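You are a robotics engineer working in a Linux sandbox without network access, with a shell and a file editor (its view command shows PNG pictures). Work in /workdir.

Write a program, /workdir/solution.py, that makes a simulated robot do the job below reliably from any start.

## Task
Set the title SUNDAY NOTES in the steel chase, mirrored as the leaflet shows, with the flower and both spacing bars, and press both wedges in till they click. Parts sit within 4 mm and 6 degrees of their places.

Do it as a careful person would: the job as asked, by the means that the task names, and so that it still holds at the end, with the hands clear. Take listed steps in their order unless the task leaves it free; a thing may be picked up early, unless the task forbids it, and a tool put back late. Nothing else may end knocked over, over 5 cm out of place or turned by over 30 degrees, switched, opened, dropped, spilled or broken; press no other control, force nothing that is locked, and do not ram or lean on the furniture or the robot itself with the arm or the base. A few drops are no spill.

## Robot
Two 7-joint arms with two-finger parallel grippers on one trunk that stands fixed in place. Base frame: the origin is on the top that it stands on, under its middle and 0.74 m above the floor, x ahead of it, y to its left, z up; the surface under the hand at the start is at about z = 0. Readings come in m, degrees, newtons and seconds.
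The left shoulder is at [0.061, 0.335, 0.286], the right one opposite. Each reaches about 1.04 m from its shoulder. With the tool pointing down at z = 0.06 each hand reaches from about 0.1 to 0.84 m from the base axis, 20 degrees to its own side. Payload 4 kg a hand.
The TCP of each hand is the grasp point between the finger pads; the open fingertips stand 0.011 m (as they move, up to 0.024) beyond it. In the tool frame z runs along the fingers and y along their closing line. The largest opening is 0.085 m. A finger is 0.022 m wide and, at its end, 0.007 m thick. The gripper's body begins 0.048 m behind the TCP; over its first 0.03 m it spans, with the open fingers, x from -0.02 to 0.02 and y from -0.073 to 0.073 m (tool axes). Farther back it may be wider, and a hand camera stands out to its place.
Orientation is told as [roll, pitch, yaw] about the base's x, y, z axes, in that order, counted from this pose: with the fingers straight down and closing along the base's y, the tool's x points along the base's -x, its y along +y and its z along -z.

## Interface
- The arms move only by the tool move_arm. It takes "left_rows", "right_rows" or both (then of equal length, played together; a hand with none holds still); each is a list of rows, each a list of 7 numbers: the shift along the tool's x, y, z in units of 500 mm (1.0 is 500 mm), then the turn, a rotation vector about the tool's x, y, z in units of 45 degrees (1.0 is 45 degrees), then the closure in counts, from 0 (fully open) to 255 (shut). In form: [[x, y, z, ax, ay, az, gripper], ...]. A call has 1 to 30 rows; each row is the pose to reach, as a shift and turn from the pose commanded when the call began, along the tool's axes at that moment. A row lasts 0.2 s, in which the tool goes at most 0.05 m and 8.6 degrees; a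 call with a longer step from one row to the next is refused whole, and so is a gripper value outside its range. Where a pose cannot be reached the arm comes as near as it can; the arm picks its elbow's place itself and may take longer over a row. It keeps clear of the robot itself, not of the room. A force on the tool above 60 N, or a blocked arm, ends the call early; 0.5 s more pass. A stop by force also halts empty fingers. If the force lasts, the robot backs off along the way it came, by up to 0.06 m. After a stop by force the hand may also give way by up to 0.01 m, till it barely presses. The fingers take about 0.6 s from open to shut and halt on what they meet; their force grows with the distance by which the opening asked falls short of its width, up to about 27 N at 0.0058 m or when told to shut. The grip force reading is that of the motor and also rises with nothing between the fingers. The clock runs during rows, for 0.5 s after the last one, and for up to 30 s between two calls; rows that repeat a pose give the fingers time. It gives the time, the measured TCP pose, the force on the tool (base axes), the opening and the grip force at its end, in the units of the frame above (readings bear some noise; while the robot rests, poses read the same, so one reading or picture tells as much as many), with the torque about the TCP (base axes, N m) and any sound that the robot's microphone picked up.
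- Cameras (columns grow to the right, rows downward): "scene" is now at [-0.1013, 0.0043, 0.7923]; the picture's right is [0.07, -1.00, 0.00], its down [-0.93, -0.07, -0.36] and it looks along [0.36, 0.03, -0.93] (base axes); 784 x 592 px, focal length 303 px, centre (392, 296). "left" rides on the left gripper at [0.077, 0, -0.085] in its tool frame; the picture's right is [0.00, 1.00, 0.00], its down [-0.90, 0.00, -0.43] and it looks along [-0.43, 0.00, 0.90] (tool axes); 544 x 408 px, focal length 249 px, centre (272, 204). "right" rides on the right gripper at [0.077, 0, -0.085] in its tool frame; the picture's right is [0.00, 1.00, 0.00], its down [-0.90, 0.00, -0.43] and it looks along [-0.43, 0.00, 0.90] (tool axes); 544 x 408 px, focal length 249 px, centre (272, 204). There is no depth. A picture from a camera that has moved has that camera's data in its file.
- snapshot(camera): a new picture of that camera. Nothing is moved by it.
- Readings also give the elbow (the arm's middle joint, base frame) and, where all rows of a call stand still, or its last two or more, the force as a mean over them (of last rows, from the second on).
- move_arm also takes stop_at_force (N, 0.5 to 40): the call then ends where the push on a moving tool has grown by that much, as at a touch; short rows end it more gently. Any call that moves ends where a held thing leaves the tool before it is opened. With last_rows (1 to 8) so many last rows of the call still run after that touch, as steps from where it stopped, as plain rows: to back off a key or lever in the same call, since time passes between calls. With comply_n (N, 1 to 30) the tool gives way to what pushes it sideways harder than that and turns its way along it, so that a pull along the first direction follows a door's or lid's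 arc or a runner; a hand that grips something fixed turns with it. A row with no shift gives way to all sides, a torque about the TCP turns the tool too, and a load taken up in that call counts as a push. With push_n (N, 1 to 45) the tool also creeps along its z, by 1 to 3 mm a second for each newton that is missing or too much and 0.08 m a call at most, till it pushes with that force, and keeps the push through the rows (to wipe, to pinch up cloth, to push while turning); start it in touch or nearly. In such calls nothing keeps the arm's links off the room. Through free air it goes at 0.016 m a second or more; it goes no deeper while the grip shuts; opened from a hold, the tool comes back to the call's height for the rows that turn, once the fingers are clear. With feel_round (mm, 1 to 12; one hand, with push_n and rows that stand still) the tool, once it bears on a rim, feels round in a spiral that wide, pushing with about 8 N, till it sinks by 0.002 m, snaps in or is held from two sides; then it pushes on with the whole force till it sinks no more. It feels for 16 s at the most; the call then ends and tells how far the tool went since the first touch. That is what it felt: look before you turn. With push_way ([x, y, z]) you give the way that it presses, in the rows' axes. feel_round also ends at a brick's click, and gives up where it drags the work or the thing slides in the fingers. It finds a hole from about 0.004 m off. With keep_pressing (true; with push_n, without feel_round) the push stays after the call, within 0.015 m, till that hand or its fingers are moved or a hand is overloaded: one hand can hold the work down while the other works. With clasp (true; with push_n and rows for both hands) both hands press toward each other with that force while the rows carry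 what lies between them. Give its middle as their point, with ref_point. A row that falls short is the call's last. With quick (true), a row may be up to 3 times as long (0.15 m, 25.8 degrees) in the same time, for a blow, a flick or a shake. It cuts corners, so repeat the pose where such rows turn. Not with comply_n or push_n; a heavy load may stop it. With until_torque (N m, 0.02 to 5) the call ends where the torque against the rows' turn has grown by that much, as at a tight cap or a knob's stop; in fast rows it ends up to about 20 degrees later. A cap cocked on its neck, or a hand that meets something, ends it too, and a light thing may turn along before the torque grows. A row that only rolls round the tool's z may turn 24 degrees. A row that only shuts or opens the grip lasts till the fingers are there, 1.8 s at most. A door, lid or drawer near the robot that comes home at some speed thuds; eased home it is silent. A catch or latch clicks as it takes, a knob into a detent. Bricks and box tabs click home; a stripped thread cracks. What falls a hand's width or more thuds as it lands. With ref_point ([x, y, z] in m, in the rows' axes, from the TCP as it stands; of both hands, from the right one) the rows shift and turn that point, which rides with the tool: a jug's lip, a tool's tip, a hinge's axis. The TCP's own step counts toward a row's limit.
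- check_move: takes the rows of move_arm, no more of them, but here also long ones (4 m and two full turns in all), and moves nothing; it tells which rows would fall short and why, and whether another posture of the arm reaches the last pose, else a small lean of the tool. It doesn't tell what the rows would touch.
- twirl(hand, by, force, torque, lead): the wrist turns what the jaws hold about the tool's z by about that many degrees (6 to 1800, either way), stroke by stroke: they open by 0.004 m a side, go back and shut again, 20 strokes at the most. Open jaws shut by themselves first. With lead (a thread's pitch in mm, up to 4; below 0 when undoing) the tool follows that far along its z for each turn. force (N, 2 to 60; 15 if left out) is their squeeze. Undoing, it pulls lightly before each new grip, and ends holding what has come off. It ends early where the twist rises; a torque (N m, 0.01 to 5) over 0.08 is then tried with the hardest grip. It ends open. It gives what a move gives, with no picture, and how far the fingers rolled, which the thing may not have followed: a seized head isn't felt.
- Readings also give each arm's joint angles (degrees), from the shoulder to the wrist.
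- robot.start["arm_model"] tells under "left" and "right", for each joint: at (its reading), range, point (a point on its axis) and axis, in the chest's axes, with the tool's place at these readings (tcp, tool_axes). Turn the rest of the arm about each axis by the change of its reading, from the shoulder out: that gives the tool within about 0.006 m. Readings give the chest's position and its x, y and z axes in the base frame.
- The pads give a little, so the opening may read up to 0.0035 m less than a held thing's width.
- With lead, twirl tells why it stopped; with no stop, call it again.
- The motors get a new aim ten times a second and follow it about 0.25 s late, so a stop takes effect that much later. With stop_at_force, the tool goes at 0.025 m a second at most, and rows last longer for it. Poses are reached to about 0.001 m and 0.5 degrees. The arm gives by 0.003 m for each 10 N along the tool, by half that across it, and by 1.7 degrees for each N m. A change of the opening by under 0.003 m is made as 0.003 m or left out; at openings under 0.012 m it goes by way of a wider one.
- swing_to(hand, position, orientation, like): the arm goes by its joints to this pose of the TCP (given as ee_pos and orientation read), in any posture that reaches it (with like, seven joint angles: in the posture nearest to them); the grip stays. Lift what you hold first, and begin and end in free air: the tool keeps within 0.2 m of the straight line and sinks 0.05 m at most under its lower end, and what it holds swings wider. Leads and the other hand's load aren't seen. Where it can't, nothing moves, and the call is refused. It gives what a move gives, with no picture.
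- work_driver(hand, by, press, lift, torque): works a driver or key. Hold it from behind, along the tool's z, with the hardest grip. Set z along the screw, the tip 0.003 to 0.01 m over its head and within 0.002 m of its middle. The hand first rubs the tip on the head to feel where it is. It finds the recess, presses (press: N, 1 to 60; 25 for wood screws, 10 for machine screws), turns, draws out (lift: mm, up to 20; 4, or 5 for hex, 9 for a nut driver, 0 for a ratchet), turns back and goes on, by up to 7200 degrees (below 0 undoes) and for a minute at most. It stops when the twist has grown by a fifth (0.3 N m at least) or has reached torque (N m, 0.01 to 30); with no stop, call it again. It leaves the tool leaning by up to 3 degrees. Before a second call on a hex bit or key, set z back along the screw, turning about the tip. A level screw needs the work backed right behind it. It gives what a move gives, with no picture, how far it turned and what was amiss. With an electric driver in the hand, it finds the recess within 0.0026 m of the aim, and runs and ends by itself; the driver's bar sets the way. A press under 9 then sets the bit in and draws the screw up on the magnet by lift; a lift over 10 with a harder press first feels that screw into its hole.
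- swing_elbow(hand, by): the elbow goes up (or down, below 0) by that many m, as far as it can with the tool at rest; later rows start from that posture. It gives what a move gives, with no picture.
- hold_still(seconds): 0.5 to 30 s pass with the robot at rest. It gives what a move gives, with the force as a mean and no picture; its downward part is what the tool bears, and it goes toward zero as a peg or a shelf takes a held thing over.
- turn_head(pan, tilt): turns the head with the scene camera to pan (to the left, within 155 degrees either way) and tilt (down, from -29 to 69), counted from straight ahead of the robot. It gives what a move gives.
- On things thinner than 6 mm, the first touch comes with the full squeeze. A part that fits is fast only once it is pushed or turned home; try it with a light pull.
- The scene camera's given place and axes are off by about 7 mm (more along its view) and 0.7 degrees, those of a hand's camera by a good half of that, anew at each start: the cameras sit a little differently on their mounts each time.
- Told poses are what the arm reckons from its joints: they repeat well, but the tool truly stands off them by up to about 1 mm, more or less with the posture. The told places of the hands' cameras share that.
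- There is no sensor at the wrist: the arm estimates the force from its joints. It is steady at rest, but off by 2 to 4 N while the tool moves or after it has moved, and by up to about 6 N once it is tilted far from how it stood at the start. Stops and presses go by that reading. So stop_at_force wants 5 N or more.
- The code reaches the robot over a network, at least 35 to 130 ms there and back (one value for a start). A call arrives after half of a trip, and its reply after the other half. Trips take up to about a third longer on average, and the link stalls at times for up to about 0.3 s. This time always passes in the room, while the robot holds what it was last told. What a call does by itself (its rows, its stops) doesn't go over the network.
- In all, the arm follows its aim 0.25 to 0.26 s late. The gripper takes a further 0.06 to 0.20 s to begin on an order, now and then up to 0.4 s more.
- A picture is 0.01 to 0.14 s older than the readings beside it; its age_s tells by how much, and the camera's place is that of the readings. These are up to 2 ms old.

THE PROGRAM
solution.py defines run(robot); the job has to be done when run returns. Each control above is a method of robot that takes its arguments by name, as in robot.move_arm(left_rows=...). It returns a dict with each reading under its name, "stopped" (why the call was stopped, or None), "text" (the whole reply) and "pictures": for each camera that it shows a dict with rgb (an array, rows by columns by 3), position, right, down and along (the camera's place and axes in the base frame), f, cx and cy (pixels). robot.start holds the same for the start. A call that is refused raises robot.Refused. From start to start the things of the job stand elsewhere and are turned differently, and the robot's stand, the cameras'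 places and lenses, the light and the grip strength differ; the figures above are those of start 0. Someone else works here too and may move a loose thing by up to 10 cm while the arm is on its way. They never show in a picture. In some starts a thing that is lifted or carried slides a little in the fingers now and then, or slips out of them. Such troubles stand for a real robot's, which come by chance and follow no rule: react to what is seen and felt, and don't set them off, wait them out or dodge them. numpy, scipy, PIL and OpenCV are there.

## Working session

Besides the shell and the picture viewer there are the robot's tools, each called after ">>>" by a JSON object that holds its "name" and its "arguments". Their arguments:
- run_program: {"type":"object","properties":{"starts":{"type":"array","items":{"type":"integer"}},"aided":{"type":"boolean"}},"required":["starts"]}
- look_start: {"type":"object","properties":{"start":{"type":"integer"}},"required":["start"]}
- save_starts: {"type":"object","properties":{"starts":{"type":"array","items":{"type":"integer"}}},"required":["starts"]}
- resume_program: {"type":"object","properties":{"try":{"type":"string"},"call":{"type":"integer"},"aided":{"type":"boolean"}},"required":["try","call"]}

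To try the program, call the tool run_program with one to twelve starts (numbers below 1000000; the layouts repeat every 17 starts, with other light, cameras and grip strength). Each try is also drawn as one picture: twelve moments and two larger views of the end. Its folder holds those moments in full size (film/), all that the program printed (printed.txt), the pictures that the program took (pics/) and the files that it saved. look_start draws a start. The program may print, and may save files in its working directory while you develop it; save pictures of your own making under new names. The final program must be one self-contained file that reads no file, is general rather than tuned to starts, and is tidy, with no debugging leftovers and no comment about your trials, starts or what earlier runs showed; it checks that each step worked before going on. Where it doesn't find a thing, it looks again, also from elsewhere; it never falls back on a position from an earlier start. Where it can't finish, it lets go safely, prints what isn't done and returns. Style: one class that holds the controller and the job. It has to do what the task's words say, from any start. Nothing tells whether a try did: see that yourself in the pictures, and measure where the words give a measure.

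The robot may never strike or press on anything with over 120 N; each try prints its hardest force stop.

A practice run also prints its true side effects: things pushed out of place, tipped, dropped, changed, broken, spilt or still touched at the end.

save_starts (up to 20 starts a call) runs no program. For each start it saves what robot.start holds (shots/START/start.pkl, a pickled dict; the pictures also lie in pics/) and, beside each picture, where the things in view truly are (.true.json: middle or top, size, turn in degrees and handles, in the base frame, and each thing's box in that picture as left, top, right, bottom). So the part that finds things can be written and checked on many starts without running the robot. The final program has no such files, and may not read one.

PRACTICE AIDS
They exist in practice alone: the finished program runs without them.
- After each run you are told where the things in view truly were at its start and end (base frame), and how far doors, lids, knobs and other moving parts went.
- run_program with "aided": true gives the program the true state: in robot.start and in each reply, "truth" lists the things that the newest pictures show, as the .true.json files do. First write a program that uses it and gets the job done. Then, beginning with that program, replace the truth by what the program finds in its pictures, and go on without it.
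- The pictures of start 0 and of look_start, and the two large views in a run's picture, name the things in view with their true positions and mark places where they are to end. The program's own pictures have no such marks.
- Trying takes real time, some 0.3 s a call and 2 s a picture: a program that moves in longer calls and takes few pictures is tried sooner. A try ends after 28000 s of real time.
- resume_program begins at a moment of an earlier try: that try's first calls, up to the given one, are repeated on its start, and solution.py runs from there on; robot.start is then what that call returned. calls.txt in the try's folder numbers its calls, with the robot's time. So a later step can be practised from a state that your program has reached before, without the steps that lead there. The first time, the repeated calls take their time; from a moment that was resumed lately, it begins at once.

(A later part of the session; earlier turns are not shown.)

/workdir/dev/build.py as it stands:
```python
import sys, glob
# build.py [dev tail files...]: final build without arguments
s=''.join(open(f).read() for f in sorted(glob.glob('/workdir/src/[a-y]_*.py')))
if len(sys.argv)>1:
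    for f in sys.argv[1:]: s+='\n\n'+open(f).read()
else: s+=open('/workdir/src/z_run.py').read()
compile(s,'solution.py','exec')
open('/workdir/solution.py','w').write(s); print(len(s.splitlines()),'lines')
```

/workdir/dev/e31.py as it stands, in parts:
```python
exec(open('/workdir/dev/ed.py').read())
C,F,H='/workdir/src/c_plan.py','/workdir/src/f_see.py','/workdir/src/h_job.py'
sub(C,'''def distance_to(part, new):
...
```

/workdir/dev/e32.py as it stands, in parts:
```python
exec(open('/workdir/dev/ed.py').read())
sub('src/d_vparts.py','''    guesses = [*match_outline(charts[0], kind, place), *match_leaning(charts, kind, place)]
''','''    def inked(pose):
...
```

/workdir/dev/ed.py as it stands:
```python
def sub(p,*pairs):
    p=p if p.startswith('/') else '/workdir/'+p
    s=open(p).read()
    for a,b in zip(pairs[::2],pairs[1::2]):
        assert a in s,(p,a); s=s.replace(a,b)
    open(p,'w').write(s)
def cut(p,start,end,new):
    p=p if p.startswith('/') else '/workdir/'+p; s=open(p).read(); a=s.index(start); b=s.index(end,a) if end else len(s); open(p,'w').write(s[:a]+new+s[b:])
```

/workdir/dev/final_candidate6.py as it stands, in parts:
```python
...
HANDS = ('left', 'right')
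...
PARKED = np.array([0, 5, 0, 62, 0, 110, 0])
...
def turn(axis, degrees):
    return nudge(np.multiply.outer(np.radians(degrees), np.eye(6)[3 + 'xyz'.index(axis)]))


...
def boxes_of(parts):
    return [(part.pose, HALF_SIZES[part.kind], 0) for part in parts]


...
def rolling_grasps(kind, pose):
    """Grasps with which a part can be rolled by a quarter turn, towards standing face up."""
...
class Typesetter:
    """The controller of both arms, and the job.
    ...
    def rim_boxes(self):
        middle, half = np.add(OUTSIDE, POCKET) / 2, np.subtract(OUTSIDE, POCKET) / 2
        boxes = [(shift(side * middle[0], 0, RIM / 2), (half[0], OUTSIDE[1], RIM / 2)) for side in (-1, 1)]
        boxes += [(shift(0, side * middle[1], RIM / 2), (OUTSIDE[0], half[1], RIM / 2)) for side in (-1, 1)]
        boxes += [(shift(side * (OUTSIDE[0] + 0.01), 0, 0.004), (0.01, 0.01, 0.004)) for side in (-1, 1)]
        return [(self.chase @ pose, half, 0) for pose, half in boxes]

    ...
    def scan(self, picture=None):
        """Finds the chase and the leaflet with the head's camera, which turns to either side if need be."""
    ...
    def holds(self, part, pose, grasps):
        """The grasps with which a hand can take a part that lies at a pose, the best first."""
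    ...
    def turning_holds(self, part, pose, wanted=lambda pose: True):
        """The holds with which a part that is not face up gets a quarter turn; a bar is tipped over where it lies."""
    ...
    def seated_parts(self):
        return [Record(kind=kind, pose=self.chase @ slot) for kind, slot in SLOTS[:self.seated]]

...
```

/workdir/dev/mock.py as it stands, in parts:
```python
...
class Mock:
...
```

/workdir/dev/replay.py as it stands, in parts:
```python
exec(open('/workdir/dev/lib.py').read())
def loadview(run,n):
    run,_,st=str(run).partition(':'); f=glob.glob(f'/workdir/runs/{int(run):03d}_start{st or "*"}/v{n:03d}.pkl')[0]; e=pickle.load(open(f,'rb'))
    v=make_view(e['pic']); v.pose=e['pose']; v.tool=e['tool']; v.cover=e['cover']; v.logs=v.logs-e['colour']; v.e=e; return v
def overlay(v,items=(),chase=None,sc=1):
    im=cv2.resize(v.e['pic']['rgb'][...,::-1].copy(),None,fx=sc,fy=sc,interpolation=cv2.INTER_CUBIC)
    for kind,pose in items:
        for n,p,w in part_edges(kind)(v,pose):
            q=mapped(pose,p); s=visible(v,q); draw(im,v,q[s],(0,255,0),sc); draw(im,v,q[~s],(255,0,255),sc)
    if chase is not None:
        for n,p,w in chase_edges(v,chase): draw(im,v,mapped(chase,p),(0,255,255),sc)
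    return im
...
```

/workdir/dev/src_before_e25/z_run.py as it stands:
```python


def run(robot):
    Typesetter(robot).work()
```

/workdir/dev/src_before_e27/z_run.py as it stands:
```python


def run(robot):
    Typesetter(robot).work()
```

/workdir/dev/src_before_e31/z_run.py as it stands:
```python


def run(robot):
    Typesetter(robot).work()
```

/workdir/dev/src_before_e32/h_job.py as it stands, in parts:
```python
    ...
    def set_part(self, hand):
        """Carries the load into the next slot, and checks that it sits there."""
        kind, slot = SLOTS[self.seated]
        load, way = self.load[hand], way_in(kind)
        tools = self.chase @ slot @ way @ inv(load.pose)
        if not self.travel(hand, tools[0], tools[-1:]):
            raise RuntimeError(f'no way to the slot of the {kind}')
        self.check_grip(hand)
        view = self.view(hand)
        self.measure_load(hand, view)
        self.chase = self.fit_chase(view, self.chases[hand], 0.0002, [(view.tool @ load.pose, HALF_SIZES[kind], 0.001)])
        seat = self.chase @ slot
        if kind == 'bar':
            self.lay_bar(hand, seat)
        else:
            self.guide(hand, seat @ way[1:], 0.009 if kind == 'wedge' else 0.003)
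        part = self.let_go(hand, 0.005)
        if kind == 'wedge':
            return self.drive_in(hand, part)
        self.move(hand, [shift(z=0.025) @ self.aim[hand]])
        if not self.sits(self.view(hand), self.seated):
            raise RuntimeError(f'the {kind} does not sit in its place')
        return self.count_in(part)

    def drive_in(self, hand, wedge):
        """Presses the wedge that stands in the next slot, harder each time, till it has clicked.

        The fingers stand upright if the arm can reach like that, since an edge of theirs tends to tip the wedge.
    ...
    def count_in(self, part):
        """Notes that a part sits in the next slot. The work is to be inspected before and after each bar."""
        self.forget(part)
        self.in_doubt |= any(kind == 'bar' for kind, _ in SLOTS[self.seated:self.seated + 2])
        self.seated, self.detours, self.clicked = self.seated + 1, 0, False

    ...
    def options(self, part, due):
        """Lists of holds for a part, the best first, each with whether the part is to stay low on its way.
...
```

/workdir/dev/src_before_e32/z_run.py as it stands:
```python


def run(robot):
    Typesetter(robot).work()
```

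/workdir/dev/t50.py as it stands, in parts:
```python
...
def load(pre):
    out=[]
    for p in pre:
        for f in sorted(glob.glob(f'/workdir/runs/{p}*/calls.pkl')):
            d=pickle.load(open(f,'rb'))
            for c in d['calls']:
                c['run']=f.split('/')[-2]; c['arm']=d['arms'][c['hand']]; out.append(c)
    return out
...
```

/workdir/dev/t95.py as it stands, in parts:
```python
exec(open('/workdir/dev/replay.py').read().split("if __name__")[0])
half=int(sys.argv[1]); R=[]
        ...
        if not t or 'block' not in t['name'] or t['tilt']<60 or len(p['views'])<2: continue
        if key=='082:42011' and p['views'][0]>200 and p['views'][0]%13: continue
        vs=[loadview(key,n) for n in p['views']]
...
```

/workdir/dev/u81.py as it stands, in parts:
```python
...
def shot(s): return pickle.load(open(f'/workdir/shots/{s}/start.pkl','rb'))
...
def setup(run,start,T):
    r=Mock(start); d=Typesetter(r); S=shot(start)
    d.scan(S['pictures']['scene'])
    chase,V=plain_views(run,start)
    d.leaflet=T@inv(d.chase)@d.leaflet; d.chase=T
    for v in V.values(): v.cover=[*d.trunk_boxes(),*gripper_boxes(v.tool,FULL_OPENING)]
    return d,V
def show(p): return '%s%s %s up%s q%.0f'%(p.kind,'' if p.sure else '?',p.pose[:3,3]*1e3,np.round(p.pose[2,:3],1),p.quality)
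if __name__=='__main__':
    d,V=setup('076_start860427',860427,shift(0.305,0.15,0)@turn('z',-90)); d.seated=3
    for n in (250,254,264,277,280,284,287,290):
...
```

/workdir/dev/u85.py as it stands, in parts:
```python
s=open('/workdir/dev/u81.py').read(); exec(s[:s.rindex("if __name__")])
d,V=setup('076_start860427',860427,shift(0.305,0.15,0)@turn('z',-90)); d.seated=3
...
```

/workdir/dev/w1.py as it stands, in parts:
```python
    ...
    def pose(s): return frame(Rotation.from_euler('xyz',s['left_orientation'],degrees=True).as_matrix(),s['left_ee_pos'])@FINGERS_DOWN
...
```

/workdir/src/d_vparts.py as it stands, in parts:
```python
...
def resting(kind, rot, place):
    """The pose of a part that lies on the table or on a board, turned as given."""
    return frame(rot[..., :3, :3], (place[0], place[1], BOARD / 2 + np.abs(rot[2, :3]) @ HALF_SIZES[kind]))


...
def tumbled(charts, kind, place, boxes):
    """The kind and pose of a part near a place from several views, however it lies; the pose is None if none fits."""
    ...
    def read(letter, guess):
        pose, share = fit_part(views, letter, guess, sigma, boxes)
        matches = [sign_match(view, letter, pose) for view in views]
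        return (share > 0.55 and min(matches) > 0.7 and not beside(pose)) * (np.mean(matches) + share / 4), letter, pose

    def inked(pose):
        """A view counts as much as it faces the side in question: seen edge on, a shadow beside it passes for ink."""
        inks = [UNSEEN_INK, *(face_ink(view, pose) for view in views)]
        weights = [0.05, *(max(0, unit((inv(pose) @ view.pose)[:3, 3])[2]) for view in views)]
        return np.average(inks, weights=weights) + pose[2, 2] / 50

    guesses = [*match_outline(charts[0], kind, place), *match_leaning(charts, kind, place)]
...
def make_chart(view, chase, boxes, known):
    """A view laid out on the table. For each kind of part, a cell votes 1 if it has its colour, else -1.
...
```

```bash
cd /workdir && cp -r src dev/src_before_e33 && cat > dev/e33.py <<'EOF'
exec(open('/workdir/dev/ed.py').read())
sub('src/d_vparts.py','''        """A view counts as much as it faces the side in question: seen edge on, a shadow beside it passes for ink."""
''','''        """How likely a side is the face. Seen edge on, a shadow passes for ink, and a wrong guess fits askew."""
''','''        return np.average(inks, weights=weights) + pose[2, 2] / 50
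''','''        return np.average(inks, weights=weights) + pose[2, 2] / 50 - max(0.12, np.sort(np.abs(pose[2, :3]))[1])
''')
EOF
python dev/e33.py && cat > dev/t97.py <<'EOF'
exec(open('/workdir/dev/u81.py').read().split("if __name__=='__main__':\n    d,V")[0])
_r=open('/workdir/dev/replay.py').read(); exec(_r[_r.index('def loadview'):_r.index('def overlay')])
r=Mock(4); d=Typesetter(r); d.scan(shot(4)['pictures']['scene'])
for h in HANDS: d.resting[h]=PARKED+(-15,0,0,0,0,0,0)
for n in map(int,sys.argv[1:]):
    e=pickle.load(open('/workdir/runs/082_start42011/p%03d.pkl'%n,'rb')); V=[loadview('82:42011',k) for k in e['views']]
    E=loadview('82:42011',e['views'][-1]+1).e; d.chase=E['chase']; d.leaflet=E['leaflet']; d.seated=E['seated']; d.parts=E['parts']; d.chases={h:d.chase for h in HANDS}
    part=[p for p in d.parts if p.kind=='block'][0]; known=d.seated_parts()+e['known']
    k,p=tumbled([make_chart(v,d.chase,[],known) for v in V],'block',e['pose'][:3,3],boxes_of(known)+d.rim_boxes())
    for name,q in (('was',part.pose),('now',p),('down',min(part.pose@turn('y',[0,90,180,270]),key=lambda q:q[2,2]))):
        part.pose=q; H=d.holds(part,q,rolling_grasps('block',q))
        print(n,name,np.round(q[2,:3],2).tolist(),'grasps',len(rolling_grasps('block',q)),'holds',len(H),'with spots',len(list(islice(d.turning_holds(part,q),2))))
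EOF
(OMP_NUM_THREADS=1 python dev/t97.py 161 168 174 & OMP_NUM_THREADS=1 python dev/t97.py 180 192 884; wait)
```

```text
180 was [0.97, 0.0, -0.26] grasps 4 holds 0 with spots 0
180 now [-0.17, -0.0, -0.98] grasps 8 holds 8 with spots 2
180 down [-0.26, 0.0, -0.97] grasps 8 holds 8 with spots 2
192 was [-0.9, -0.0, -0.43] grasps 4 holds 0 with spots 0
192 now [0.35, -0.0, -0.94] grasps 8 holds 8 with spots 2
192 down [0.43, -0.0, -0.9] grasps 8 holds 8 with spots 2
884 was [-0.89, 0.0, -0.46] grasps 4 holds 0 with spots 0
884 now [0.4, 0.0, -0.92] grasps 8 holds 8 with spots 2
884 down [0.46, 0.0, -0.89] grasps 8 holds 8 with spots 2
161 was [-0.94, -0.0, -0.35] grasps 4 holds 0 with spots 0
161 now [0.27, 0.0, -0.96] grasps 8 holds 0 with spots 0
161 down [0.35, -0.0, -0.94] grasps 8 holds 0 with spots 0
168 was [-0.94, -0.0, -0.35] grasps 4 holds 1 with spots 0
168 now [0.27, 0.0, -0.96] grasps 8 holds 7 with spots 2
168 down [0.35, -0.0, -0.94] grasps 8 holds 7 with spots 2
174 was [0.98, -0.0, -0.21] grasps 4 holds 0 with spots 0
174 now [-0.12, 0.0, -0.99] grasps 8 holds 6 with spots 2
174 down [-0.21, -0.0, -0.98] grasps 8 holds 6 with spots 2
```

```bash
cd /workdir && cat > dev/e34.py <<'EOF'
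exec(open('/workdir/dev/ed.py').read())
sub('src/h_job.py','''            return self.count_in(part)
        for holds, low in self.options(''','''            return self.count_in(part)
        if part.kind == 'block' and self.detours > 2:
            # Moving it about does not help. Taken to lie face down, it may be rolled either way.
            part.pose, self.detours = min(part.pose @ turn('y', [0, 90, 180, 270]), key=lambda pose: pose[2, 2]), 0
        for holds, low in self.options(''')
EOF
python dev/e34.py && diff -r dev/src_before_e33 src; cat dev/resume.py dev/rs.py; awk '$2>=1250 && $2<=1263' runs/082_start42011/calls.txt | tr '\n' ';'
```

```text
diff -r dev/src_before_e33/d_vparts.py src/d_vparts.py
309c309
<         """A view counts as much as it faces the side in question: seen edge on, a shadow beside it passes for ink."""
---
>         """How likely a side is the face. Seen edge on, a shadow passes for ink, and a wrong guess fits askew."""
312c312
<         return np.average(inks, weights=weights) + pose[2, 2] / 50
---
>         return np.average(inks, weights=weights) + pose[2, 2] / 50 - max(0.12, np.sort(np.abs(pose[2, :3]))[1])
diff -r dev/src_before_e33/h_job.py src/h_job.py
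213a214,216
>         if part.kind == 'block' and self.detours > 2:
>             # Moving it about does not help. Taken to lie face down, it may be rolled either way.
>             part.pose, self.detours = min(part.pose @ turn('y', [0, 90, 180, 270]), key=lambda pose: pose[2, 2]), 0
# tail for resume_program: needs START, SEATED
class Resumed(Dev):
    def __init__(self,robot):
        shot=pickle.load(open('/workdir/shots/%d/start.pkl'%START,'rb')); now=dict(robot.start)
        class P:
            start=shot
            def __getattr__(s,k): return getattr(robot,k)
        super().__init__(P()); self.scan(shot['pictures']['scene'])
        for h in HANDS: self.view(h,shot['pictures'][h])
        self.state={**self.state,**now}; self.aim={h:self.tool(h) for h in HANDS}; self.opening={h:self.state[h+'_grip_width'] for h in HANDS}; self.resting={h:self.joints(h) for h in HANDS}
        self.seated=SEATED; self.late=self.in_doubt=True
    late=False
    def scan(self,picture=None):
        if not self.late: return super().scan(picture)
        self.overview=self.view('scene'); return True
    def sight_chase(self,hand):
        view=self.look_at('chase',self.chase@shift(z=RIM/2),(0.22,0.26,0.3),[hand])
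        if view:
            g=self.chase@frame(at=grid(*[np.arange(-0.018,0.02,0.006)]*2,[0]))
            p=max((fit_edges([view],chase_edges,x,np.array([0.01,0.01,0.002,0.003,0.003,0.1]),(6,4,2)) for x in g),key=lambda f:f[1])[0]
            self.chase=self.chases[hand]=self.fit_chase(view,p,0.004)
        return view
    def view(self,camera,picture=None):
        if self.late and picture is not None and camera!='scene': return None
        return super().view(camera,None if self.late else picture)
DEV=Resumed
START,SEATED=860427,3
831 1253.8 s move_arm;832 1254.5 s move_arm;833 1255.7 s move_arm;834 1255.7 s snapshot;835 1256.9 s move_arm;836 1257.6 s move_arm;837 1258.6 s check_move;838 1261.7 s move_arm;839 1261.8 s snapshot;
```

>>> {"name": "save_starts", "arguments": {"starts": [42011]}}

```text
shots/42011: start.pkl, pics/000_scene.true.json, pics/000_right.true.json, pics/000_left.true.json
```

```bash
cd /workdir && printf 'START,SEATED=42011,12\nMOST_STEPS=34\n' > dev/rs.py && python dev/build.py dev/trace.py dev/rs.py dev/resume.py
```

```text
2279 lines
```

>>> {"name": "resume_program", "arguments": {"try": "082_start42011", "call": 836, "aided": true}}

```text
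start 42011: the program ran to its end; ended at 1633 s after 243 calls; force stops 0; side effects: none; picture: runs/084_start42011/film.png
truly, at the start (base frame, m): letter s block middle [0.04, 0.109, 0.012], turned 32.0 degrees; letter u block middle [0.552, -0.065, 0.012], turned -77.0 degrees; letter n block middle [0.204, 0.02, 0.017], turned -73.0 degrees; letter d block middle [0.912, 0.028, 0.014], turned -61.0 degrees; letter a block middle [0.728, -0.07, 0.012], turned -80.0 degrees; letter y block middle [0.186, -0.068, 0.012], turned 46.0 degrees; spacing bar middle [0.658, 0.248, 0.007], turned 170.0 degrees; letter n block middle [0.813, 0.024, 0.017], turned -166.0 degrees; letter o block middle [0.361, -0.12, 0.012], turned 91.0 degrees; letter t block middle [0.545, -0.147, 0.012], turned 17.0 degrees; letter e block middle [0.745, 0.094, 0.017], turned -132.0 degrees; letter s block middle [0.87, -0.111, 0.012], turned -97.0 degrees; flower block middle [0.106, 0.025, 0.015], turned 114.0 degrees; spacing bar middle [0.359, -0.066, 0.007], turned 5.0 degrees; locking wedge middle [0.198, -0.131, 0.009], turned -134.0 degrees; locking wedge middle [0.616, 0.166, 0.009], turned -36.0 degrees
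truly, at the end (base frame, m): letter s block middle [0.522, 0.06, 0.016], turned 180.0 degrees; letter u block middle [0.454, 0.01, 0.016], turned 180.0 degrees; letter n block middle [0.478, 0.01, 0.016], turned 180.0 degrees; letter d block middle [0.501, 0.01, 0.016], turned 180.0 degrees; letter a block middle [0.524, 0.01, 0.016], turned 180.0 degrees; letter y block middle [0.547, 0.01, 0.016], turned 180.0 degrees; spacing bar middle [0.5, 0.086, 0.011], turned 180.0 degrees; letter n block middle [0.435, 0.06, 0.016], turned 180.0 degrees; letter o block middle [0.459, 0.06, 0.016], turned 180.0 degrees; letter t block middle [0.482, 0.06, 0.016], turned 180.0 degrees; letter e block middle [0.503, 0.06, 0.016], turned 180.0 degrees; letter s block middle [0.433, 0.01, 0.016], turned 180.0 degrees; flower block middle [0.545, 0.06, 0.016], turned 0.0 degrees; spacing bar middle [0.5, 0.035, 0.011], turned 180.0 degrees; locking wedge middle [0.568, 0.061, 0.021], turned 179.0 degrees; locking wedge middle [0.568, 0.011, 0.021], turned 0.0 degrees
The title is set, and both wedges have clicked.
truth of 16 worst mm/yaw/tilt [1.5 1.  0. ] clicks 2
seated 16 time 1633 pictures 47 cpu 83
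```

```bash
cd /workdir && cp dev/final_candidate6.py solution.py && grep -v ' v[0-9]*[: ]' runs/083_start42011/trace.txt | grep -v "swing\|    at\|felt\|push" | cut -c1-170 | head -40
```

```text
grep: runs/083_start42011/trace.txt: No such file or directory
```

```bash
cd /workdir && grep -v ' v[0-9]*[: ]' runs/084_start42011/trace.txt | grep "take\|TROUBLE" | grep -v taken | cut -c1-110 | head -6; python dev/build.py && awk 'length>120' solution.py | wc -l && python -c "import ast;ast.parse(open('solution.py').read())" && cp solution.py dev/final_candidate7.py && grep -n "open(\|pickle\|truth" solution.py
```

```text
1318 take block right [-50.8 -83.6  13.6] ROLL lean 8 cost 1.6
1362 take block right [ 138.5 -101.9   13.6] ROLL lean 35 cost 1.5
1388 take * right [ 142.2 -105.9   11. ] SET lean 0 cost 0.5
1430 take bar left [-167.4 -223.6    7.4] SET lean 2 cost 1.3
1489 take wedge left [-117.3 -120.2    9.5] ROLL lean 35 cost 1.7
1515 take wedge left [ 140. -105.   17.] SET lean 10 cost 1.3
2154 lines
0
```

>>> {"name": "run_program", "arguments": {"starts": [50013,50014,50015,50016,50017,50018,50019,50021,50022,50025,50028,50029]}}

```text
start 50013: the program ran to its end; ended at 838 s after 589 calls; force stops 0; side effects: none; picture: runs/085_start50013/film.png
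truly, at the start (base frame, m): letter s block middle [0.402, -0.26, 0.012], turned -78.0 degrees; letter u block middle [0.373, 0.348, 0.017], turned -49.0 degrees; letter n block middle [0.48, -0.253, 0.012], turned -48.0 degrees; letter d block middle [0.184, 0.243, 0.012], turned -2.0 degrees; letter a block middle [0.155, 0.305, 0.012], turned -126.0 degrees; letter y block middle [0.402, -0.014, 0.012], turned 11.0 degrees; spacing bar middle [0.509, 0.433, 0.007], turned 90.0 degrees; letter n block middle [0.335, 0.511, 0.017], turned -102.0 degrees; letter o block middle [0.462, 0.093, 0.012], turned 14.0 degrees; letter t block middle [0.3, 0.177, 0.016], turned -21.0 degrees; letter e block middle [0.402, 0.149, 0.012], turned -7.0 degrees; flower block middle [0.144, -0.005, 0.017], turned -55.0 degrees; spacing bar middle [0.509, -0.144, 0.007], turned -7.0 degrees; locking wedge middle [0.47, 0.168, 0.009], turned 146.0 degrees; locking wedge middle [0.466, 0.278, 0.009], turned -15.0 degrees; type board middle [0.305, 0.425, 0.003], turned -90.0 degrees
truly, at the end (base frame, m): letter s block middle [0.34, 0.083, 0.016], turned -90.0 degrees; letter u block middle [0.34, 0.104, 0.016], turned -90.0 degrees; letter n block middle [0.34, 0.128, 0.016], turned -90.0 degrees; letter d block middle [0.34, 0.151, 0.016], turned -90.0 degrees; letter a block middle [0.34, 0.173, 0.016], turned -90.0 degrees; letter y block middle [0.34, 0.197, 0.016], turned -90.0 degrees; spacing bar middle [0.265, 0.15, 0.011], turned -90.0 degrees; letter n block middle [0.29, 0.086, 0.016], turned -90.0 degrees; letter o block middle [0.29, 0.109, 0.016], turned 90.0 degrees; letter t block middle [0.29, 0.132, 0.016], turned -90.0 degrees; letter e block middle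 [0.29, 0.153, 0.016], turned -90.0 degrees; letter s block middle [0.29, 0.173, 0.016], turned -90.0 degrees; flower block middle [0.29, 0.195, 0.016], turned -90.0 degrees; spacing bar middle [0.315, 0.15, 0.011], turned 90.0 degrees; locking wedge middle [0.339, 0.218, 0.021], turned -90.0 degrees; locking wedge middle [0.289, 0.218, 0.021], turned -90.0 degrees
Trouble: stopped in row 5 (right hand): the held thing left the tool; the commanded pose is now the measured one
Trouble: stopped in row 7 (right hand): the held thing left the tool; the commanded pose is now the measured one
Trouble: stopped in row 8 (right hand): the held thing left the tool; the commanded pose is now the measured one
The title is set, and both wedges have clicked.

start 50014: the program ran to its end; ended at 838 s after 548 calls; force stops 0; side effects: none; picture: runs/085_start50014/film.png
truly, at the start (base frame, m): letter s block middle [0.333, -0.353, 0.009], turned 76.0 degrees; letter u block middle [0.505, 0.194, 0.012], turned -69.0 degrees; letter n block middle [0.365, -0.081, 0.012], turned -123.0 degrees; letter d block middle [0.448, 0.206, 0.012], turned 96.0 degrees; letter a block middle [0.17, 0.143, 0.012], turned -103.0 degrees; letter y block middle [0.49, -0.057, 0.012], turned -158.0 degrees; spacing bar middle [0.291, 0.188, 0.007], turned -163.0 degrees; letter n block middle [0.512, 0.429, 0.012], turned 119.0 degrees; letter o block middle [0.115, -0.162, 0.012], turned 104.0 degrees; letter t block middle [0.336, -0.196, 0.017], turned 7.0 degrees; letter e block middle [0.468, 0.356, 0.012], turned 88.0 degrees; letter s block middle [0.331, 0.351, 0.017], turned -56.0 degrees; flower block middle [0.256, -0.306, 0.017], turned 19.0 degrees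; spacing bar middle [0.474, -0.215, 0.007], turned 132.0 degrees; locking wedge middle [0.188, 0.016, 0.009], turned -130.0 degrees; locking wedge middle [0.517, 0.294, 0.009], turned 154.0 degrees
truly, at the end (base frame, m): letter s block middle [0.29, 0.072, 0.016], turned -90.0 degrees; letter u block middle [0.34, 0.003, 0.016], turned -90.0 degrees; letter n block middle [0.34, 0.028, 0.016], turned -90.0 degrees; letter d block middle [0.34, 0.051, 0.016], turned -90.0 degrees; letter a block middle [0.34, 0.074, 0.016], turned -90.0 degrees; letter y block middle [0.34, 0.097, 0.016], turned -90.0 degrees; spacing bar middle [0.315, 0.05, 0.011], turned 90.0 degrees; letter n block middle [0.29, -0.015, 0.016], turned -90.0 degrees; letter o block middle [0.29, 0.009, 0.016], turned 90.0 degrees; letter t block middle [0.29, 0.032, 0.016], turned -90.0 degrees; letter e block middle [0.29, 0.053, 0.016], turned -90.0 degrees; letter s block middle [0.34, -0.018, 0.016], turned -90.0 degrees; flower block middle [0.289, 0.095, 0.016], turned -90.0 degrees; spacing bar middle [0.264, 0.05, 0.011], turned 90.0 degrees; locking wedge middle [0.339, 0.118, 0.021], turned -90.0 degrees; locking wedge middle [0.289, 0.118, 0.021], turned 90.0 degrees
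The title is set, and both wedges have clicked.

start 50015: the program ran to its end; ended at 722 s after 484 calls; force stops 0; side effects: none; picture: runs/085_start50015/film.png
truly, at the start (base frame, m): letter s block middle [0.264, -0.196, 0.012], turned 20.0 degrees; letter u block middle [0.225, 0.17, 0.012], turned -74.0 degrees; letter n block middle [0.144, -0.181, 0.012], turned -118.0 degrees; letter d block middle [0.534, 0.401, 0.012], turned 100.0 degrees; letter a block middle [0.398, 0.183, 0.012], turned 122.0 degrees; letter y block middle [0.274, -0.288, 0.012], turned -33.0 degrees; spacing bar middle [0.462, 0.304, 0.007], turned -133.0 degrees; letter n block middle [0.149, 0.01, 0.012], turned 65.0 degrees; letter o block middle [0.312, -0.077, 0.014], turned 30.0 degrees; letter t block middle [0.436, 0.067, 0.012], turned 9.0 degrees; letter e block middle [0.325, 0.446, 0.014], turned -144.0 degrees; letter s block middle [0.152, 0.244, 0.012], turned -128.0 degrees; flower block middle [0.309, -0.353, 0.012], turned -7.0 degrees; spacing bar middle [0.45, -0.049, 0.007], turned 128.0 degrees; locking wedge middle [0.41, 0.126, 0.009], turned -76.0 degrees; locking wedge middle [0.488, 0.145, 0.009], turned 40.0 degrees
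truly, at the end (base frame, m): letter s block middle [0.34, -0.018, 0.016], turned -90.0 degrees; letter u block middle [0.34, 0.003, 0.016], turned -90.0 degrees; letter n block middle [0.29, -0.015, 0.016], turned -90.0 degrees; letter d block middle [0.34, 0.05, 0.016], turned -90.0 degrees; letter a block middle [0.34, 0.073, 0.016], turned -90.0 degrees; letter y block middle [0.34, 0.096, 0.016], turned -90.0 degrees; spacing bar middle [0.315, 0.05, 0.011], turned -90.0 degrees; letter n block middle [0.34, 0.027, 0.016], turned -90.0 degrees; letter o block middle [0.29, 0.009, 0.016], turned 90.0 degrees; letter t block middle [0.29, 0.032, 0.016], turned -90.0 degrees; letter e block middle [0.29, 0.053, 0.016], turned -90.0 degrees; letter s block middle [0.29, 0.072, 0.016], turned -90.0 degrees; flower block middle [0.29, 0.095, 0.016], turned 90.0 degrees; spacing bar middle [0.264, 0.05, 0.011], turned -90.0 degrees; locking wedge middle [0.339, 0.118, 0.021], turned 91.0 degrees; locking wedge middle [0.289, 0.118, 0.021], turned 90.0 degrees
The title is set, and both wedges have clicked.

start 50016: the program ran to its end; ended at 976 s after 620 calls; force stops 0; side effects: none; picture: runs/085_start50016/film.png
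truly, at the start (base frame, m): letter s block middle [0.214, 0.122, 0.017], turned -32.0 degrees; letter n block middle [0.33, -0.041, 0.017], turned -145.0 degrees; letter d block middle [0.237, 0.453, 0.015], turned -126.0 degrees; letter a block middle [0.36, 0.558, 0.017], turned -109.0 degrees; letter y block middle [0.066, 0.134, 0.012], turned -114.0 degrees; spacing bar middle [0.016, 0.625, 0.007], turned -102.0 degrees; letter n block middle [0.431, 0.582, 0.012], turned -97.0 degrees; letter o block middle [0.185, -0.021, 0.017], turned 96.0 degrees; letter t block middle [0.321, 0.14, 0.015], turned 167.0 degrees; letter e block middle [0.44, 0.36, 0.012], turned -94.0 degrees; flower block middle [0.275, -0.176, 0.012], turned 25.0 degrees; spacing bar middle [0.392, 0.077, 0.007], turned -102.0 degrees; locking wedge middle [0.38, 0.264, 0.009], turned 47.0 degrees; locking wedge middle [0.108, 0.224, 0.009], turned 127.0 degrees; leaflet middle [0.592, 0.358, 0.133], turned -93.0 degrees; type board middle [0.255, 0.025, 0.003], turned -90.0 degrees
truly, at the end (base frame, m): letter s block middle [0.29, 0.233, 0.016], turned -90.0 degrees; letter u block middle [0.29, 0.254, 0.016], turned -90.0 degrees; letter n block middle [0.24, 0.236, 0.016], turned -90.0 degrees; letter d block middle [0.289, 0.301, 0.016], turned -90.0 degrees; letter a block middle [0.289, 0.324, 0.016], turned -90.0 degrees; letter y block middle [0.289, 0.347, 0.016], turned -90.0 degrees; spacing bar middle [0.214, 0.3, 0.011], turned 90.0 degrees; letter n block middle [0.289, 0.278, 0.016], turned -90.0 degrees; letter o block middle [0.239, 0.26, 0.016], turned 90.0 degrees; letter t block middle [0.239, 0.282, 0.016], turned -90.0 degrees; letter e block middle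 [0.239, 0.303, 0.016], turned -90.0 degrees; letter s block middle [0.239, 0.323, 0.016], turned -90.0 degrees; flower block middle [0.239, 0.345, 0.016], turned -90.0 degrees; spacing bar middle [0.264, 0.3, 0.011], turned -90.0 degrees; locking wedge middle [0.289, 0.368, 0.021], turned -90.0 degrees; locking wedge middle [0.239, 0.368, 0.021], turned -90.0 degrees
Trouble: stopped in row 12 (left hand): the held thing left the tool; the commanded pose is now the measured one
Trouble: stopped in row 7 (right hand): the held thing left the tool; the commanded pose is now the measured one
Trouble: stopped in row 5 (right hand): the held thing left the tool; the commanded pose is now the measured one
The title is set, and both wedges have clicked.

start 50017: the program ran to its end; ended at 859 s after 573 calls; force stops 0; side effects: none; picture: runs/085_start50017/film.png
truly, at the start (base frame, m): letter s block middle [0.5, -0.325, 0.012], turned -124.0 degrees; letter u block middle [0.168, 0.219, 0.015], turned 79.0 degrees; letter d block middle [0.171, 0.114, 0.012], turned -81.0 degrees; letter a block middle [0.341, 0.07, 0.012], turned 69.0 degrees; letter y block middle [0.289, -0.232, 0.017], turned -58.0 degrees; spacing bar middle [0.454, 0.316, 0.007], turned 61.0 degrees; letter n block middle [0.459, -0.005, 0.012], turned -130.0 degrees; letter o block middle [0.464, -0.445, 0.012], turned -134.0 degrees; letter t block middle [0.327, -0.009, 0.016], turned -25.0 degrees; letter e block middle [0.416, 0.054, 0.012], turned 50.0 degrees; letter s block middle [0.494, 0.189, 0.012], turned 41.0 degrees; flower block middle [0.394, -0.401, 0.015], turned 99.0 degrees; spacing bar middle [0.459, -0.142, 0.007], turned -58.0 degrees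; locking wedge middle [0.442, 0.115, 0.009], turned 79.0 degrees; locking wedge middle [0.198, -0.211, 0.009], turned -103.0 degrees; leaflet middle [0.641, -0.077, 0.133], turned -86.0 degrees
truly, at the end (base frame, m): letter s block middle [0.29, -0.028, 0.016], turned -90.0 degrees; letter u block middle [0.34, -0.097, 0.016], turned -90.0 degrees; letter n block middle [0.29, -0.115, 0.016], turned -90.0 degrees; letter d block middle [0.34, -0.049, 0.016], turned -90.0 degrees; letter a block middle [0.34, -0.027, 0.016], turned -90.0 degrees; letter y block middle [0.34, -0.003, 0.016], turned -90.0 degrees; spacing bar middle [0.264, -0.05, 0.011], turned -90.0 degrees; letter n block middle [0.34, -0.072, 0.016], turned -90.0 degrees; letter o block middle [0.29, -0.091, 0.016], turned -90.0 degrees; letter t block middle [0.29, -0.068, 0.016], turned -90.0 degrees; letter e block middle [0.29, -0.047, 0.016], turned -90.0 degrees; letter s block middle [0.34, -0.118, 0.016], turned -90.0 degrees; flower block middle [0.29, -0.005, 0.016], turned 90.0 degrees; spacing bar middle [0.315, -0.05, 0.011], turned -90.0 degrees; locking wedge middle [0.289, 0.018, 0.021], turned 90.0 degrees; locking wedge middle [0.339, 0.018, 0.021], turned -90.0 degrees
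Trouble: the S is not in the right hand
The title is set, and both wedges have clicked.

start 50018: the program ran to its end; ended at 740 s after 501 calls; force stops 0; side effects: none; picture: runs/085_start50018/film.png
truly, at the start (base frame, m): letter s block middle [0.04, 0.109, 0.012], turned 32.0 degrees; letter u block middle [0.552, -0.065, 0.012], turned -77.0 degrees; letter n block middle [0.204, 0.02, 0.017], turned -73.0 degrees; letter d block middle [0.912, 0.028, 0.014], turned -61.0 degrees; letter a block middle [0.728, -0.07, 0.012], turned -80.0 degrees; letter y block middle [0.186, -0.068, 0.012], turned 46.0 degrees; spacing bar middle [0.658, 0.248, 0.007], turned 170.0 degrees; letter n block middle [0.813, 0.024, 0.017], turned -166.0 degrees; letter o block middle [0.361, -0.12, 0.012], turned 91.0 degrees; letter t block middle [0.545, -0.147, 0.012], turned 17.0 degrees; letter e block middle [0.745, 0.094, 0.017], turned -132.0 degrees; letter s block middle [0.87, -0.111, 0.012], turned -97.0 degrees; flower block middle [0.106, 0.025, 0.015], turned 114.0 degrees; spacing bar middle [0.359, -0.066, 0.007], turned 5.0 degrees; locking wedge middle [0.198, -0.131, 0.009], turned -134.0 degrees; locking wedge middle [0.616, 0.166, 0.009], turned -36.0 degrees
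truly, at the end (base frame, m): letter s block middle [0.432, 0.01, 0.016], turned -180.0 degrees; letter u block middle [0.453, 0.01, 0.016], turned 180.0 degrees; letter n block middle [0.477, 0.01, 0.016], turned 180.0 degrees; letter d block middle [0.5, 0.01, 0.016], turned 180.0 degrees; letter a block middle [0.523, 0.01, 0.016], turned 180.0 degrees; letter y block middle [0.546, 0.01, 0.016], turned 180.0 degrees; spacing bar middle [0.5, 0.086, 0.011], turned 180.0 degrees; letter n block middle [0.436, 0.06, 0.016], turned -180.0 degrees; letter o block middle [0.46, 0.06, 0.016], turned 180.0 degrees; letter t block middle [0.482, 0.06, 0.016], turned 180.0 degrees; letter e block middle [0.503, 0.06, 0.016], turned 180.0 degrees; letter s block middle [0.524, 0.06, 0.016], turned 180.0 degrees; flower block middle [0.546, 0.06, 0.016], turned 0.0 degrees; spacing bar middle [0.5, 0.035, 0.011], turned 0.0 degrees; locking wedge middle [0.568, 0.061, 0.021], turned 180.0 degrees; locking wedge middle [0.568, 0.011, 0.021], turned -1.0 degrees
The title is set, and both wedges have clicked.

start 50019: the program ran to its end; ended at 904 s after 620 calls; force stops 0; side effects: none; picture: runs/085_start50019/film.png
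truly, at the start (base frame, m): letter s block middle [0.304, -0.089, 0.012], turned -135.0 degrees; letter u block middle [0.911, -0.065, 0.012], turned 60.0 degrees; letter n block middle [0.578, 0.047, 0.016], turned 98.0 degrees; letter d block middle [0.709, 0.169, 0.012], turned -137.0 degrees; letter a block middle [0.646, 0.162, 0.012], turned 92.0 degrees; letter y block middle [0.503, -0.093, 0.012], turned 108.0 degrees; spacing bar middle [0.907, -0.127, 0.007], turned -174.0 degrees; letter n block middle [0.727, 0.292, 0.012], turned -43.0 degrees; letter o block middle [0.451, -0.08, 0.012], turned -161.0 degrees; letter t block middle [0.436, 0.236, 0.012], turned 148.0 degrees; letter e block middle [0.893, 0.021, 0.017], turned 109.0 degrees; letter s block middle [1.016, 0.064, 0.012], turned 89.0 degrees; flower block middle [0.248, 0.12, 0.017], turned 37.0 degrees; spacing bar middle [0.163, -0.073, 0.007], turned 58.0 degrees; locking wedge middle [0.366, -0.143, 0.009], turned 128.0 degrees; locking wedge middle [0.65, -0.083, 0.009], turned 99.0 degrees
truly, at the end (base frame, m): letter s block middle [0.532, 0.01, 0.016], turned 180.0 degrees; letter u block middle [0.553, 0.01, 0.016], turned 180.0 degrees; letter n block middle [0.577, 0.01, 0.016], turned 180.0 degrees; letter d block middle [0.601, 0.01, 0.016], turned -180.0 degrees; letter a block middle [0.623, 0.01, 0.016], turned -180.0 degrees; letter y block middle [0.647, 0.01, 0.016], turned -180.0 degrees; spacing bar middle [0.6, 0.035, 0.011], turned 0.0 degrees; letter n block middle [0.536, 0.06, 0.016], turned 180.0 degrees; letter o block middle [0.56, 0.06, 0.016], turned 180.0 degrees; letter t block middle [0.582, 0.06, 0.016], turned 180.0 degrees; letter e block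 middle [0.603, 0.06, 0.016], turned 180.0 degrees; letter s block middle [0.623, 0.06, 0.016], turned 180.0 degrees; flower block middle [0.646, 0.06, 0.016], turned 0.0 degrees; spacing bar middle [0.6, 0.086, 0.011], turned 0.0 degrees; locking wedge middle [0.668, 0.061, 0.021], turned 180.0 degrees; locking wedge middle [0.668, 0.011, 0.021], turned 0.0 degrees
The title is set, and both wedges have clicked.

start 50021: the program ran to its end; ended at 1028 s after 702 calls; force stops 0; side effects: none; picture: runs/085_start50021/film.png
truly, at the start (base frame, m): letter s block middle [0.215, -0.091, 0.012], turned 85.0 degrees; letter u block middle [0.484, -0.053, 0.012], turned -82.0 degrees; letter n block middle [0.038, 0.13, 0.012], turned 36.0 degrees; letter d block middle [0.712, 0.233, 0.012], turned 7.0 degrees; letter a block middle [0.944, 0.031, 0.012], turned 152.0 degrees; letter y block middle [0.221, -0.143, 0.012], turned -95.0 degrees; spacing bar middle [0.843, -0.178, 0.007], turned -61.0 degrees; letter n block middle [0.668, -0.085, 0.015], turned -148.0 degrees; letter o block middle [0.101, -0.071, 0.012], turned -64.0 degrees; letter t block middle [0.537, 0.022, 0.016], turned 37.0 degrees; letter e block middle [0.719, 0.083, 0.017], turned 111.0 degrees; letter s block middle [0.776, 0.046, 0.017], turned 112.0 degrees; flower block middle [0.252, 0.207, 0.012], turned -111.0 degrees; spacing bar middle [0.374, -0.067, 0.007], turned 72.0 degrees; locking wedge middle [0.567, -0.097, 0.009], turned -56.0 degrees; locking wedge middle [0.471, 0.21, 0.009], turned 122.0 degrees
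truly, at the end (base frame, m): letter s block middle [0.432, 0.01, 0.016], turned 180.0 degrees; letter u block middle [0.453, 0.01, 0.016], turned 180.0 degrees; letter n block middle [0.435, 0.061, 0.016], turned 180.0 degrees; letter d block middle [0.5, 0.01, 0.016], turned 180.0 degrees; letter a block middle [0.523, 0.01, 0.016], turned 180.0 degrees; letter y block middle [0.547, 0.01, 0.016], turned 180.0 degrees; spacing bar middle [0.5, 0.086, 0.011], turned 0.0 degrees; letter n block middle [0.477, 0.01, 0.016], turned 180.0 degrees; letter o block middle [0.459, 0.061, 0.016], turned 180.0 degrees; letter t block middle [0.482, 0.06, 0.016], turned 180.0 degrees; letter e block middle [0.503, 0.06, 0.016], turned 180.0 degrees; letter s block middle [0.523, 0.06, 0.016], turned -180.0 degrees; flower block middle [0.545, 0.061, 0.016], turned 180.0 degrees; spacing bar middle [0.5, 0.035, 0.011], turned 0.0 degrees; locking wedge middle [0.568, 0.061, 0.021], turned 180.0 degrees; locking wedge middle [0.568, 0.011, 0.021], turned 0.0 degrees
Trouble: the E is not in the left hand
Trouble: stopped in row 4 (left hand): the held thing left the tool; the commanded pose is now the measured one
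Trouble: stopped in row 15 (left hand): the held thing left the tool; the commanded pose is now the measured one
The title is set, and both wedges have clicked.

start 50022: the program ran to its end; ended at 824 s after 561 calls; force stops 0; side effects: none; picture: runs/085_start50022/film.png
truly, at the start (base frame, m): letter s block middle [0.164, -0.047, 0.012], turned 82.0 degrees; letter u block middle [0.429, 0.102, 0.012], turned 83.0 degrees; letter n block middle [0.25, 0.004, 0.016], turned -22.0 degrees; letter d block middle [0.223, 0.487, 0.015], turned -78.0 degrees; letter a block middle [0.325, 0.176, 0.012], turned -96.0 degrees; letter y block middle [0.464, -0.068, 0.012], turned -25.0 degrees; spacing bar middle [0.526, 0.368, 0.007], turned 125.0 degrees; letter n block middle [0.313, 0.278, 0.015], turned -136.0 degrees; letter o block middle [0.403, -0.106, 0.012], turned 42.0 degrees; letter t block middle [0.387, -0.049, 0.012], turned -28.0 degrees; letter e block middle [0.423, 0.173, 0.012], turned -133.0 degrees; letter s block middle [0.161, 0.325, 0.015], turned 168.0 degrees; flower block middle [0.101, -0.115, 0.012], turned -137.0 degrees; spacing bar middle [0.449, -0.256, 0.007], turned 114.0 degrees; locking wedge middle [0.371, 0.038, 0.009], turned 18.0 degrees; locking wedge middle [0.104, 0.065, 0.009], turned 41.0 degrees
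truly, at the end (base frame, m): letter s block middle [0.29, -0.018, 0.016], turned -90.0 degrees; letter u block middle [0.29, 0.003, 0.016], turned -90.0 degrees; letter n block middle [0.29, 0.028, 0.016], turned -90.0 degrees; letter d block middle [0.29, 0.051, 0.016], turned -90.0 degrees; letter a block middle [0.29, 0.073, 0.016], turned -90.0 degrees; letter y block middle [0.29, 0.097, 0.016], turned -90.0 degrees; spacing bar middle [0.214, 0.05, 0.011], turned 90.0 degrees; letter n block middle [0.239, -0.015, 0.016], turned -90.0 degrees; letter o block middle [0.239, 0.009, 0.016], turned 90.0 degrees; letter t block middle [0.239, 0.032, 0.016], turned -90.0 degrees; letter e block middle [0.239, 0.054, 0.016], turned -90.0 degrees; letter s block middle [0.239, 0.073, 0.016], turned -90.0 degrees; flower block middle [0.239, 0.095, 0.016], turned -90.0 degrees; spacing bar middle [0.264, 0.05, 0.011], turned 90.0 degrees; locking wedge middle [0.289, 0.118, 0.021], turned 91.0 degrees; locking wedge middle [0.239, 0.118, 0.021], turned 90.0 degrees
Trouble: the arm fell short
Trouble: the arm fell short
Trouble: the arm fell short
The title is set, and both wedges have clicked.

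start 50025: the program ran to its end; ended at 970 s after 631 calls; force stops 0; side effects: none; picture: runs/085_start50025/film.png
truly, at the start (base frame, m): letter s block middle [0.479, -0.058, 0.012], turned 136.0 degrees; letter u block middle [0.083, 0.205, 0.012], turned -23.0 degrees; letter n block middle [0.026, -0.162, 0.012], turned -42.0 degrees; letter d block middle [0.306, 0.424, 0.017], turned 113.0 degrees; letter a block middle [0.213, 0.38, 0.017], turned 5.0 degrees; letter y block middle [0.189, -0.034, 0.017], turned 87.0 degrees; spacing bar middle [0.26, 0.291, 0.007], turned 178.0 degrees; letter n block middle [0.403, 0.503, 0.012], turned -47.0 degrees; letter o block middle [0.139, 0.025, 0.012], turned 28.0 degrees; letter t block middle [0.24, 0.11, 0.016], turned 167.0 degrees; letter s block middle [0.119, 0.141, 0.012], turned 104.0 degrees; flower block middle [0.403, -0.026, 0.012], turned 2.0 degrees; spacing bar middle [0.33, -0.304, 0.007], turned -9.0 degrees; locking wedge middle [0.385, -0.166, 0.009], turned 31.0 degrees; locking wedge middle [0.076, 0.089, 0.009], turned 9.0 degrees; type board middle [0.255, -0.125, 0.003], turned -90.0 degrees
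truly, at the end (base frame, m): letter s block middle [0.29, 0.082, 0.016], turned -90.0 degrees; letter u block middle [0.29, 0.103, 0.016], turned -90.0 degrees; letter n block middle [0.239, 0.086, 0.016], turned -90.0 degrees; letter d block middle [0.29, 0.151, 0.016], turned -90.0 degrees; letter a block middle [0.29, 0.174, 0.016], turned -90.0 degrees; letter y block middle [0.29, 0.197, 0.016], turned -90.0 degrees; spacing bar middle [0.265, 0.15, 0.011], turned -90.0 degrees; letter n block middle [0.29, 0.128, 0.016], turned -90.0 degrees; letter o block middle [0.24, 0.109, 0.016], turned 90.0 degrees; letter t block middle [0.24, 0.132, 0.016], turned -90.0 degrees; letter e block middle [0.24, 0.153, 0.016], turned -90.0 degrees; letter s block middle [0.24, 0.173, 0.016], turned -90.0 degrees; flower block middle [0.24, 0.195, 0.016], turned -90.0 degrees; spacing bar middle [0.214, 0.15, 0.011], turned 90.0 degrees; locking wedge middle [0.239, 0.218, 0.021], turned -90.0 degrees; locking wedge middle [0.289, 0.218, 0.021], turned 90.0 degrees
Trouble: stopped in row 15 (left hand): the held thing left the tool; the commanded pose is now the measured one
Trouble: stopped in row 15 (right hand): the held thing left the tool; the commanded pose is now the measured one
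Trouble: stopped in row 13 (left hand): the held thing left the tool; the commanded pose is now the measured one
The title is set, and both wedges have clicked.

start 50028: the program ran to its end; ended at 866 s after 605 calls; force stops 0; side effects: none; picture: runs/085_start50028/film.png
truly, at the start (base frame, m): letter s block middle [0.548, -0.07, 0.012], turned -100.0 degrees; letter u block middle [0.687, 0.239, 0.012], turned 116.0 degrees; letter n block middle [0.466, 0.001, 0.012], turned 1.0 degrees; letter d block middle [0.652, -0.064, 0.012], turned -75.0 degrees; letter a block middle [0.617, -0.137, 0.012], turned 26.0 degrees; letter y block middle [0.637, 0.048, 0.016], turned -19.0 degrees; spacing bar middle [0.841, 0.291, 0.007], turned 132.0 degrees; letter n block middle [0.964, -0.136, 0.012], turned -29.0 degrees; letter o block middle [0.533, -0.15, 0.012], turned 26.0 degrees; letter t block middle [0.618, 0.171, 0.012], turned -82.0 degrees; letter e block middle [0.579, 0.042, 0.016], turned 29.0 degrees; letter s block middle [0.819, -0.201, 0.012], turned 68.0 degrees; flower block middle [0.224, 0.219, 0.012], turned 14.0 degrees; spacing bar middle [0.34, -0.103, 0.007], turned 35.0 degrees; locking wedge middle [0.455, -0.081, 0.009], turned -91.0 degrees; locking wedge middle [0.713, -0.026, 0.009], turned 151.0 degrees
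truly, at the end (base frame, m): letter s block middle [0.532, 0.01, 0.016], turned -180.0 degrees; letter u block middle [0.553, 0.01, 0.016], turned -180.0 degrees; letter n block middle [0.577, 0.01, 0.016], turned -180.0 degrees; letter d block middle [0.6, 0.01, 0.016], turned -180.0 degrees; letter a block middle [0.624, 0.01, 0.016], turned 180.0 degrees; letter y block middle [0.647, 0.01, 0.016], turned -180.0 degrees; spacing bar middle [0.6, 0.035, 0.011], turned 0.0 degrees; letter n block middle [0.535, 0.06, 0.016], turned -180.0 degrees; letter o block middle [0.559, 0.06, 0.016], turned -180.0 degrees; letter t block middle [0.582, 0.06, 0.016], turned -180.0 degrees; letter e block middle [0.603, 0.06, 0.016], turned -180.0 degrees; letter s block middle [0.623, 0.06, 0.016], turned -180.0 degrees; flower block middle [0.645, 0.06, 0.016], turned 0.0 degrees; spacing bar middle [0.6, 0.086, 0.011], turned 0.0 degrees; locking wedge middle [0.668, 0.061, 0.021], turned 0.0 degrees; locking wedge middle [0.668, 0.011, 0.021], turned 180.0 degrees
Trouble: the A is not in the left hand
The title is set, and both wedges have clicked.

start 50029: the program ran to its end; ended at 849 s after 560 calls; force stops 0; side effects: none; picture: runs/085_start50029/film.png
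truly, at the start (base frame, m): letter s block middle [0.505, -0.277, 0.012], turned 177.0 degrees; letter u block middle [0.242, 0.219, 0.017], turned 102.0 degrees; letter n block middle [0.334, -0.365, 0.017], turned 107.0 degrees; letter d block middle [0.175, 0.223, 0.017], turned -67.0 degrees; letter a block middle [0.223, 0.141, 0.017], turned 39.0 degrees; letter y block middle [0.415, 0.041, 0.012], turned 104.0 degrees; spacing bar middle [0.413, 0.203, 0.007], turned -93.0 degrees; letter n block middle [0.481, 0.198, 0.012], turned -33.0 degrees; letter o block middle [0.217, -0.35, 0.015], turned 105.0 degrees; letter t block middle [0.288, -0.163, 0.015], turned -175.0 degrees; letter e block middle [0.29, -0.022, 0.016], turned 6.0 degrees; letter s block middle [0.461, -0.121, 0.012], turned -70.0 degrees; flower block middle [0.381, -0.206, 0.014], turned 0.0 degrees; spacing bar middle [0.416, -0.332, 0.007], turned 87.0 degrees; locking wedge middle [0.474, 0.105, 0.009], turned -132.0 degrees; locking wedge middle [0.074, -0.188, 0.009], turned -11.0 degrees
truly, at the end (base frame, m): letter s block middle [0.29, -0.027, 0.016], turned -90.0 degrees; letter u block middle [0.34, -0.097, 0.016], turned -90.0 degrees; letter n block middle [0.29, -0.115, 0.016], turned -90.0 degrees; letter d block middle [0.34, -0.049, 0.016], turned -90.0 degrees; letter a block middle [0.34, -0.027, 0.016], turned -90.0 degrees; letter y block middle [0.34, -0.003, 0.016], turned -90.0 degrees; spacing bar middle [0.264, -0.05, 0.011], turned 90.0 degrees; letter n block middle [0.34, -0.073, 0.016], turned -90.0 degrees; letter o block middle [0.29, -0.091, 0.016], turned 90.0 degrees; letter t block middle [0.29, -0.068, 0.016], turned -90.0 degrees;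 letter e block middle [0.29, -0.047, 0.016], turned -90.0 degrees; letter s block middle [0.34, -0.118, 0.016], turned -90.0 degrees; flower block middle [0.29, -0.005, 0.016], turned -90.0 degrees; spacing bar middle [0.315, -0.05, 0.011], turned 90.0 degrees; locking wedge middle [0.339, 0.018, 0.021], turned -90.0 degrees; locking wedge middle [0.289, 0.018, 0.021], turned 90.0 degrees
The title is set, and both wedges have clicked.
```

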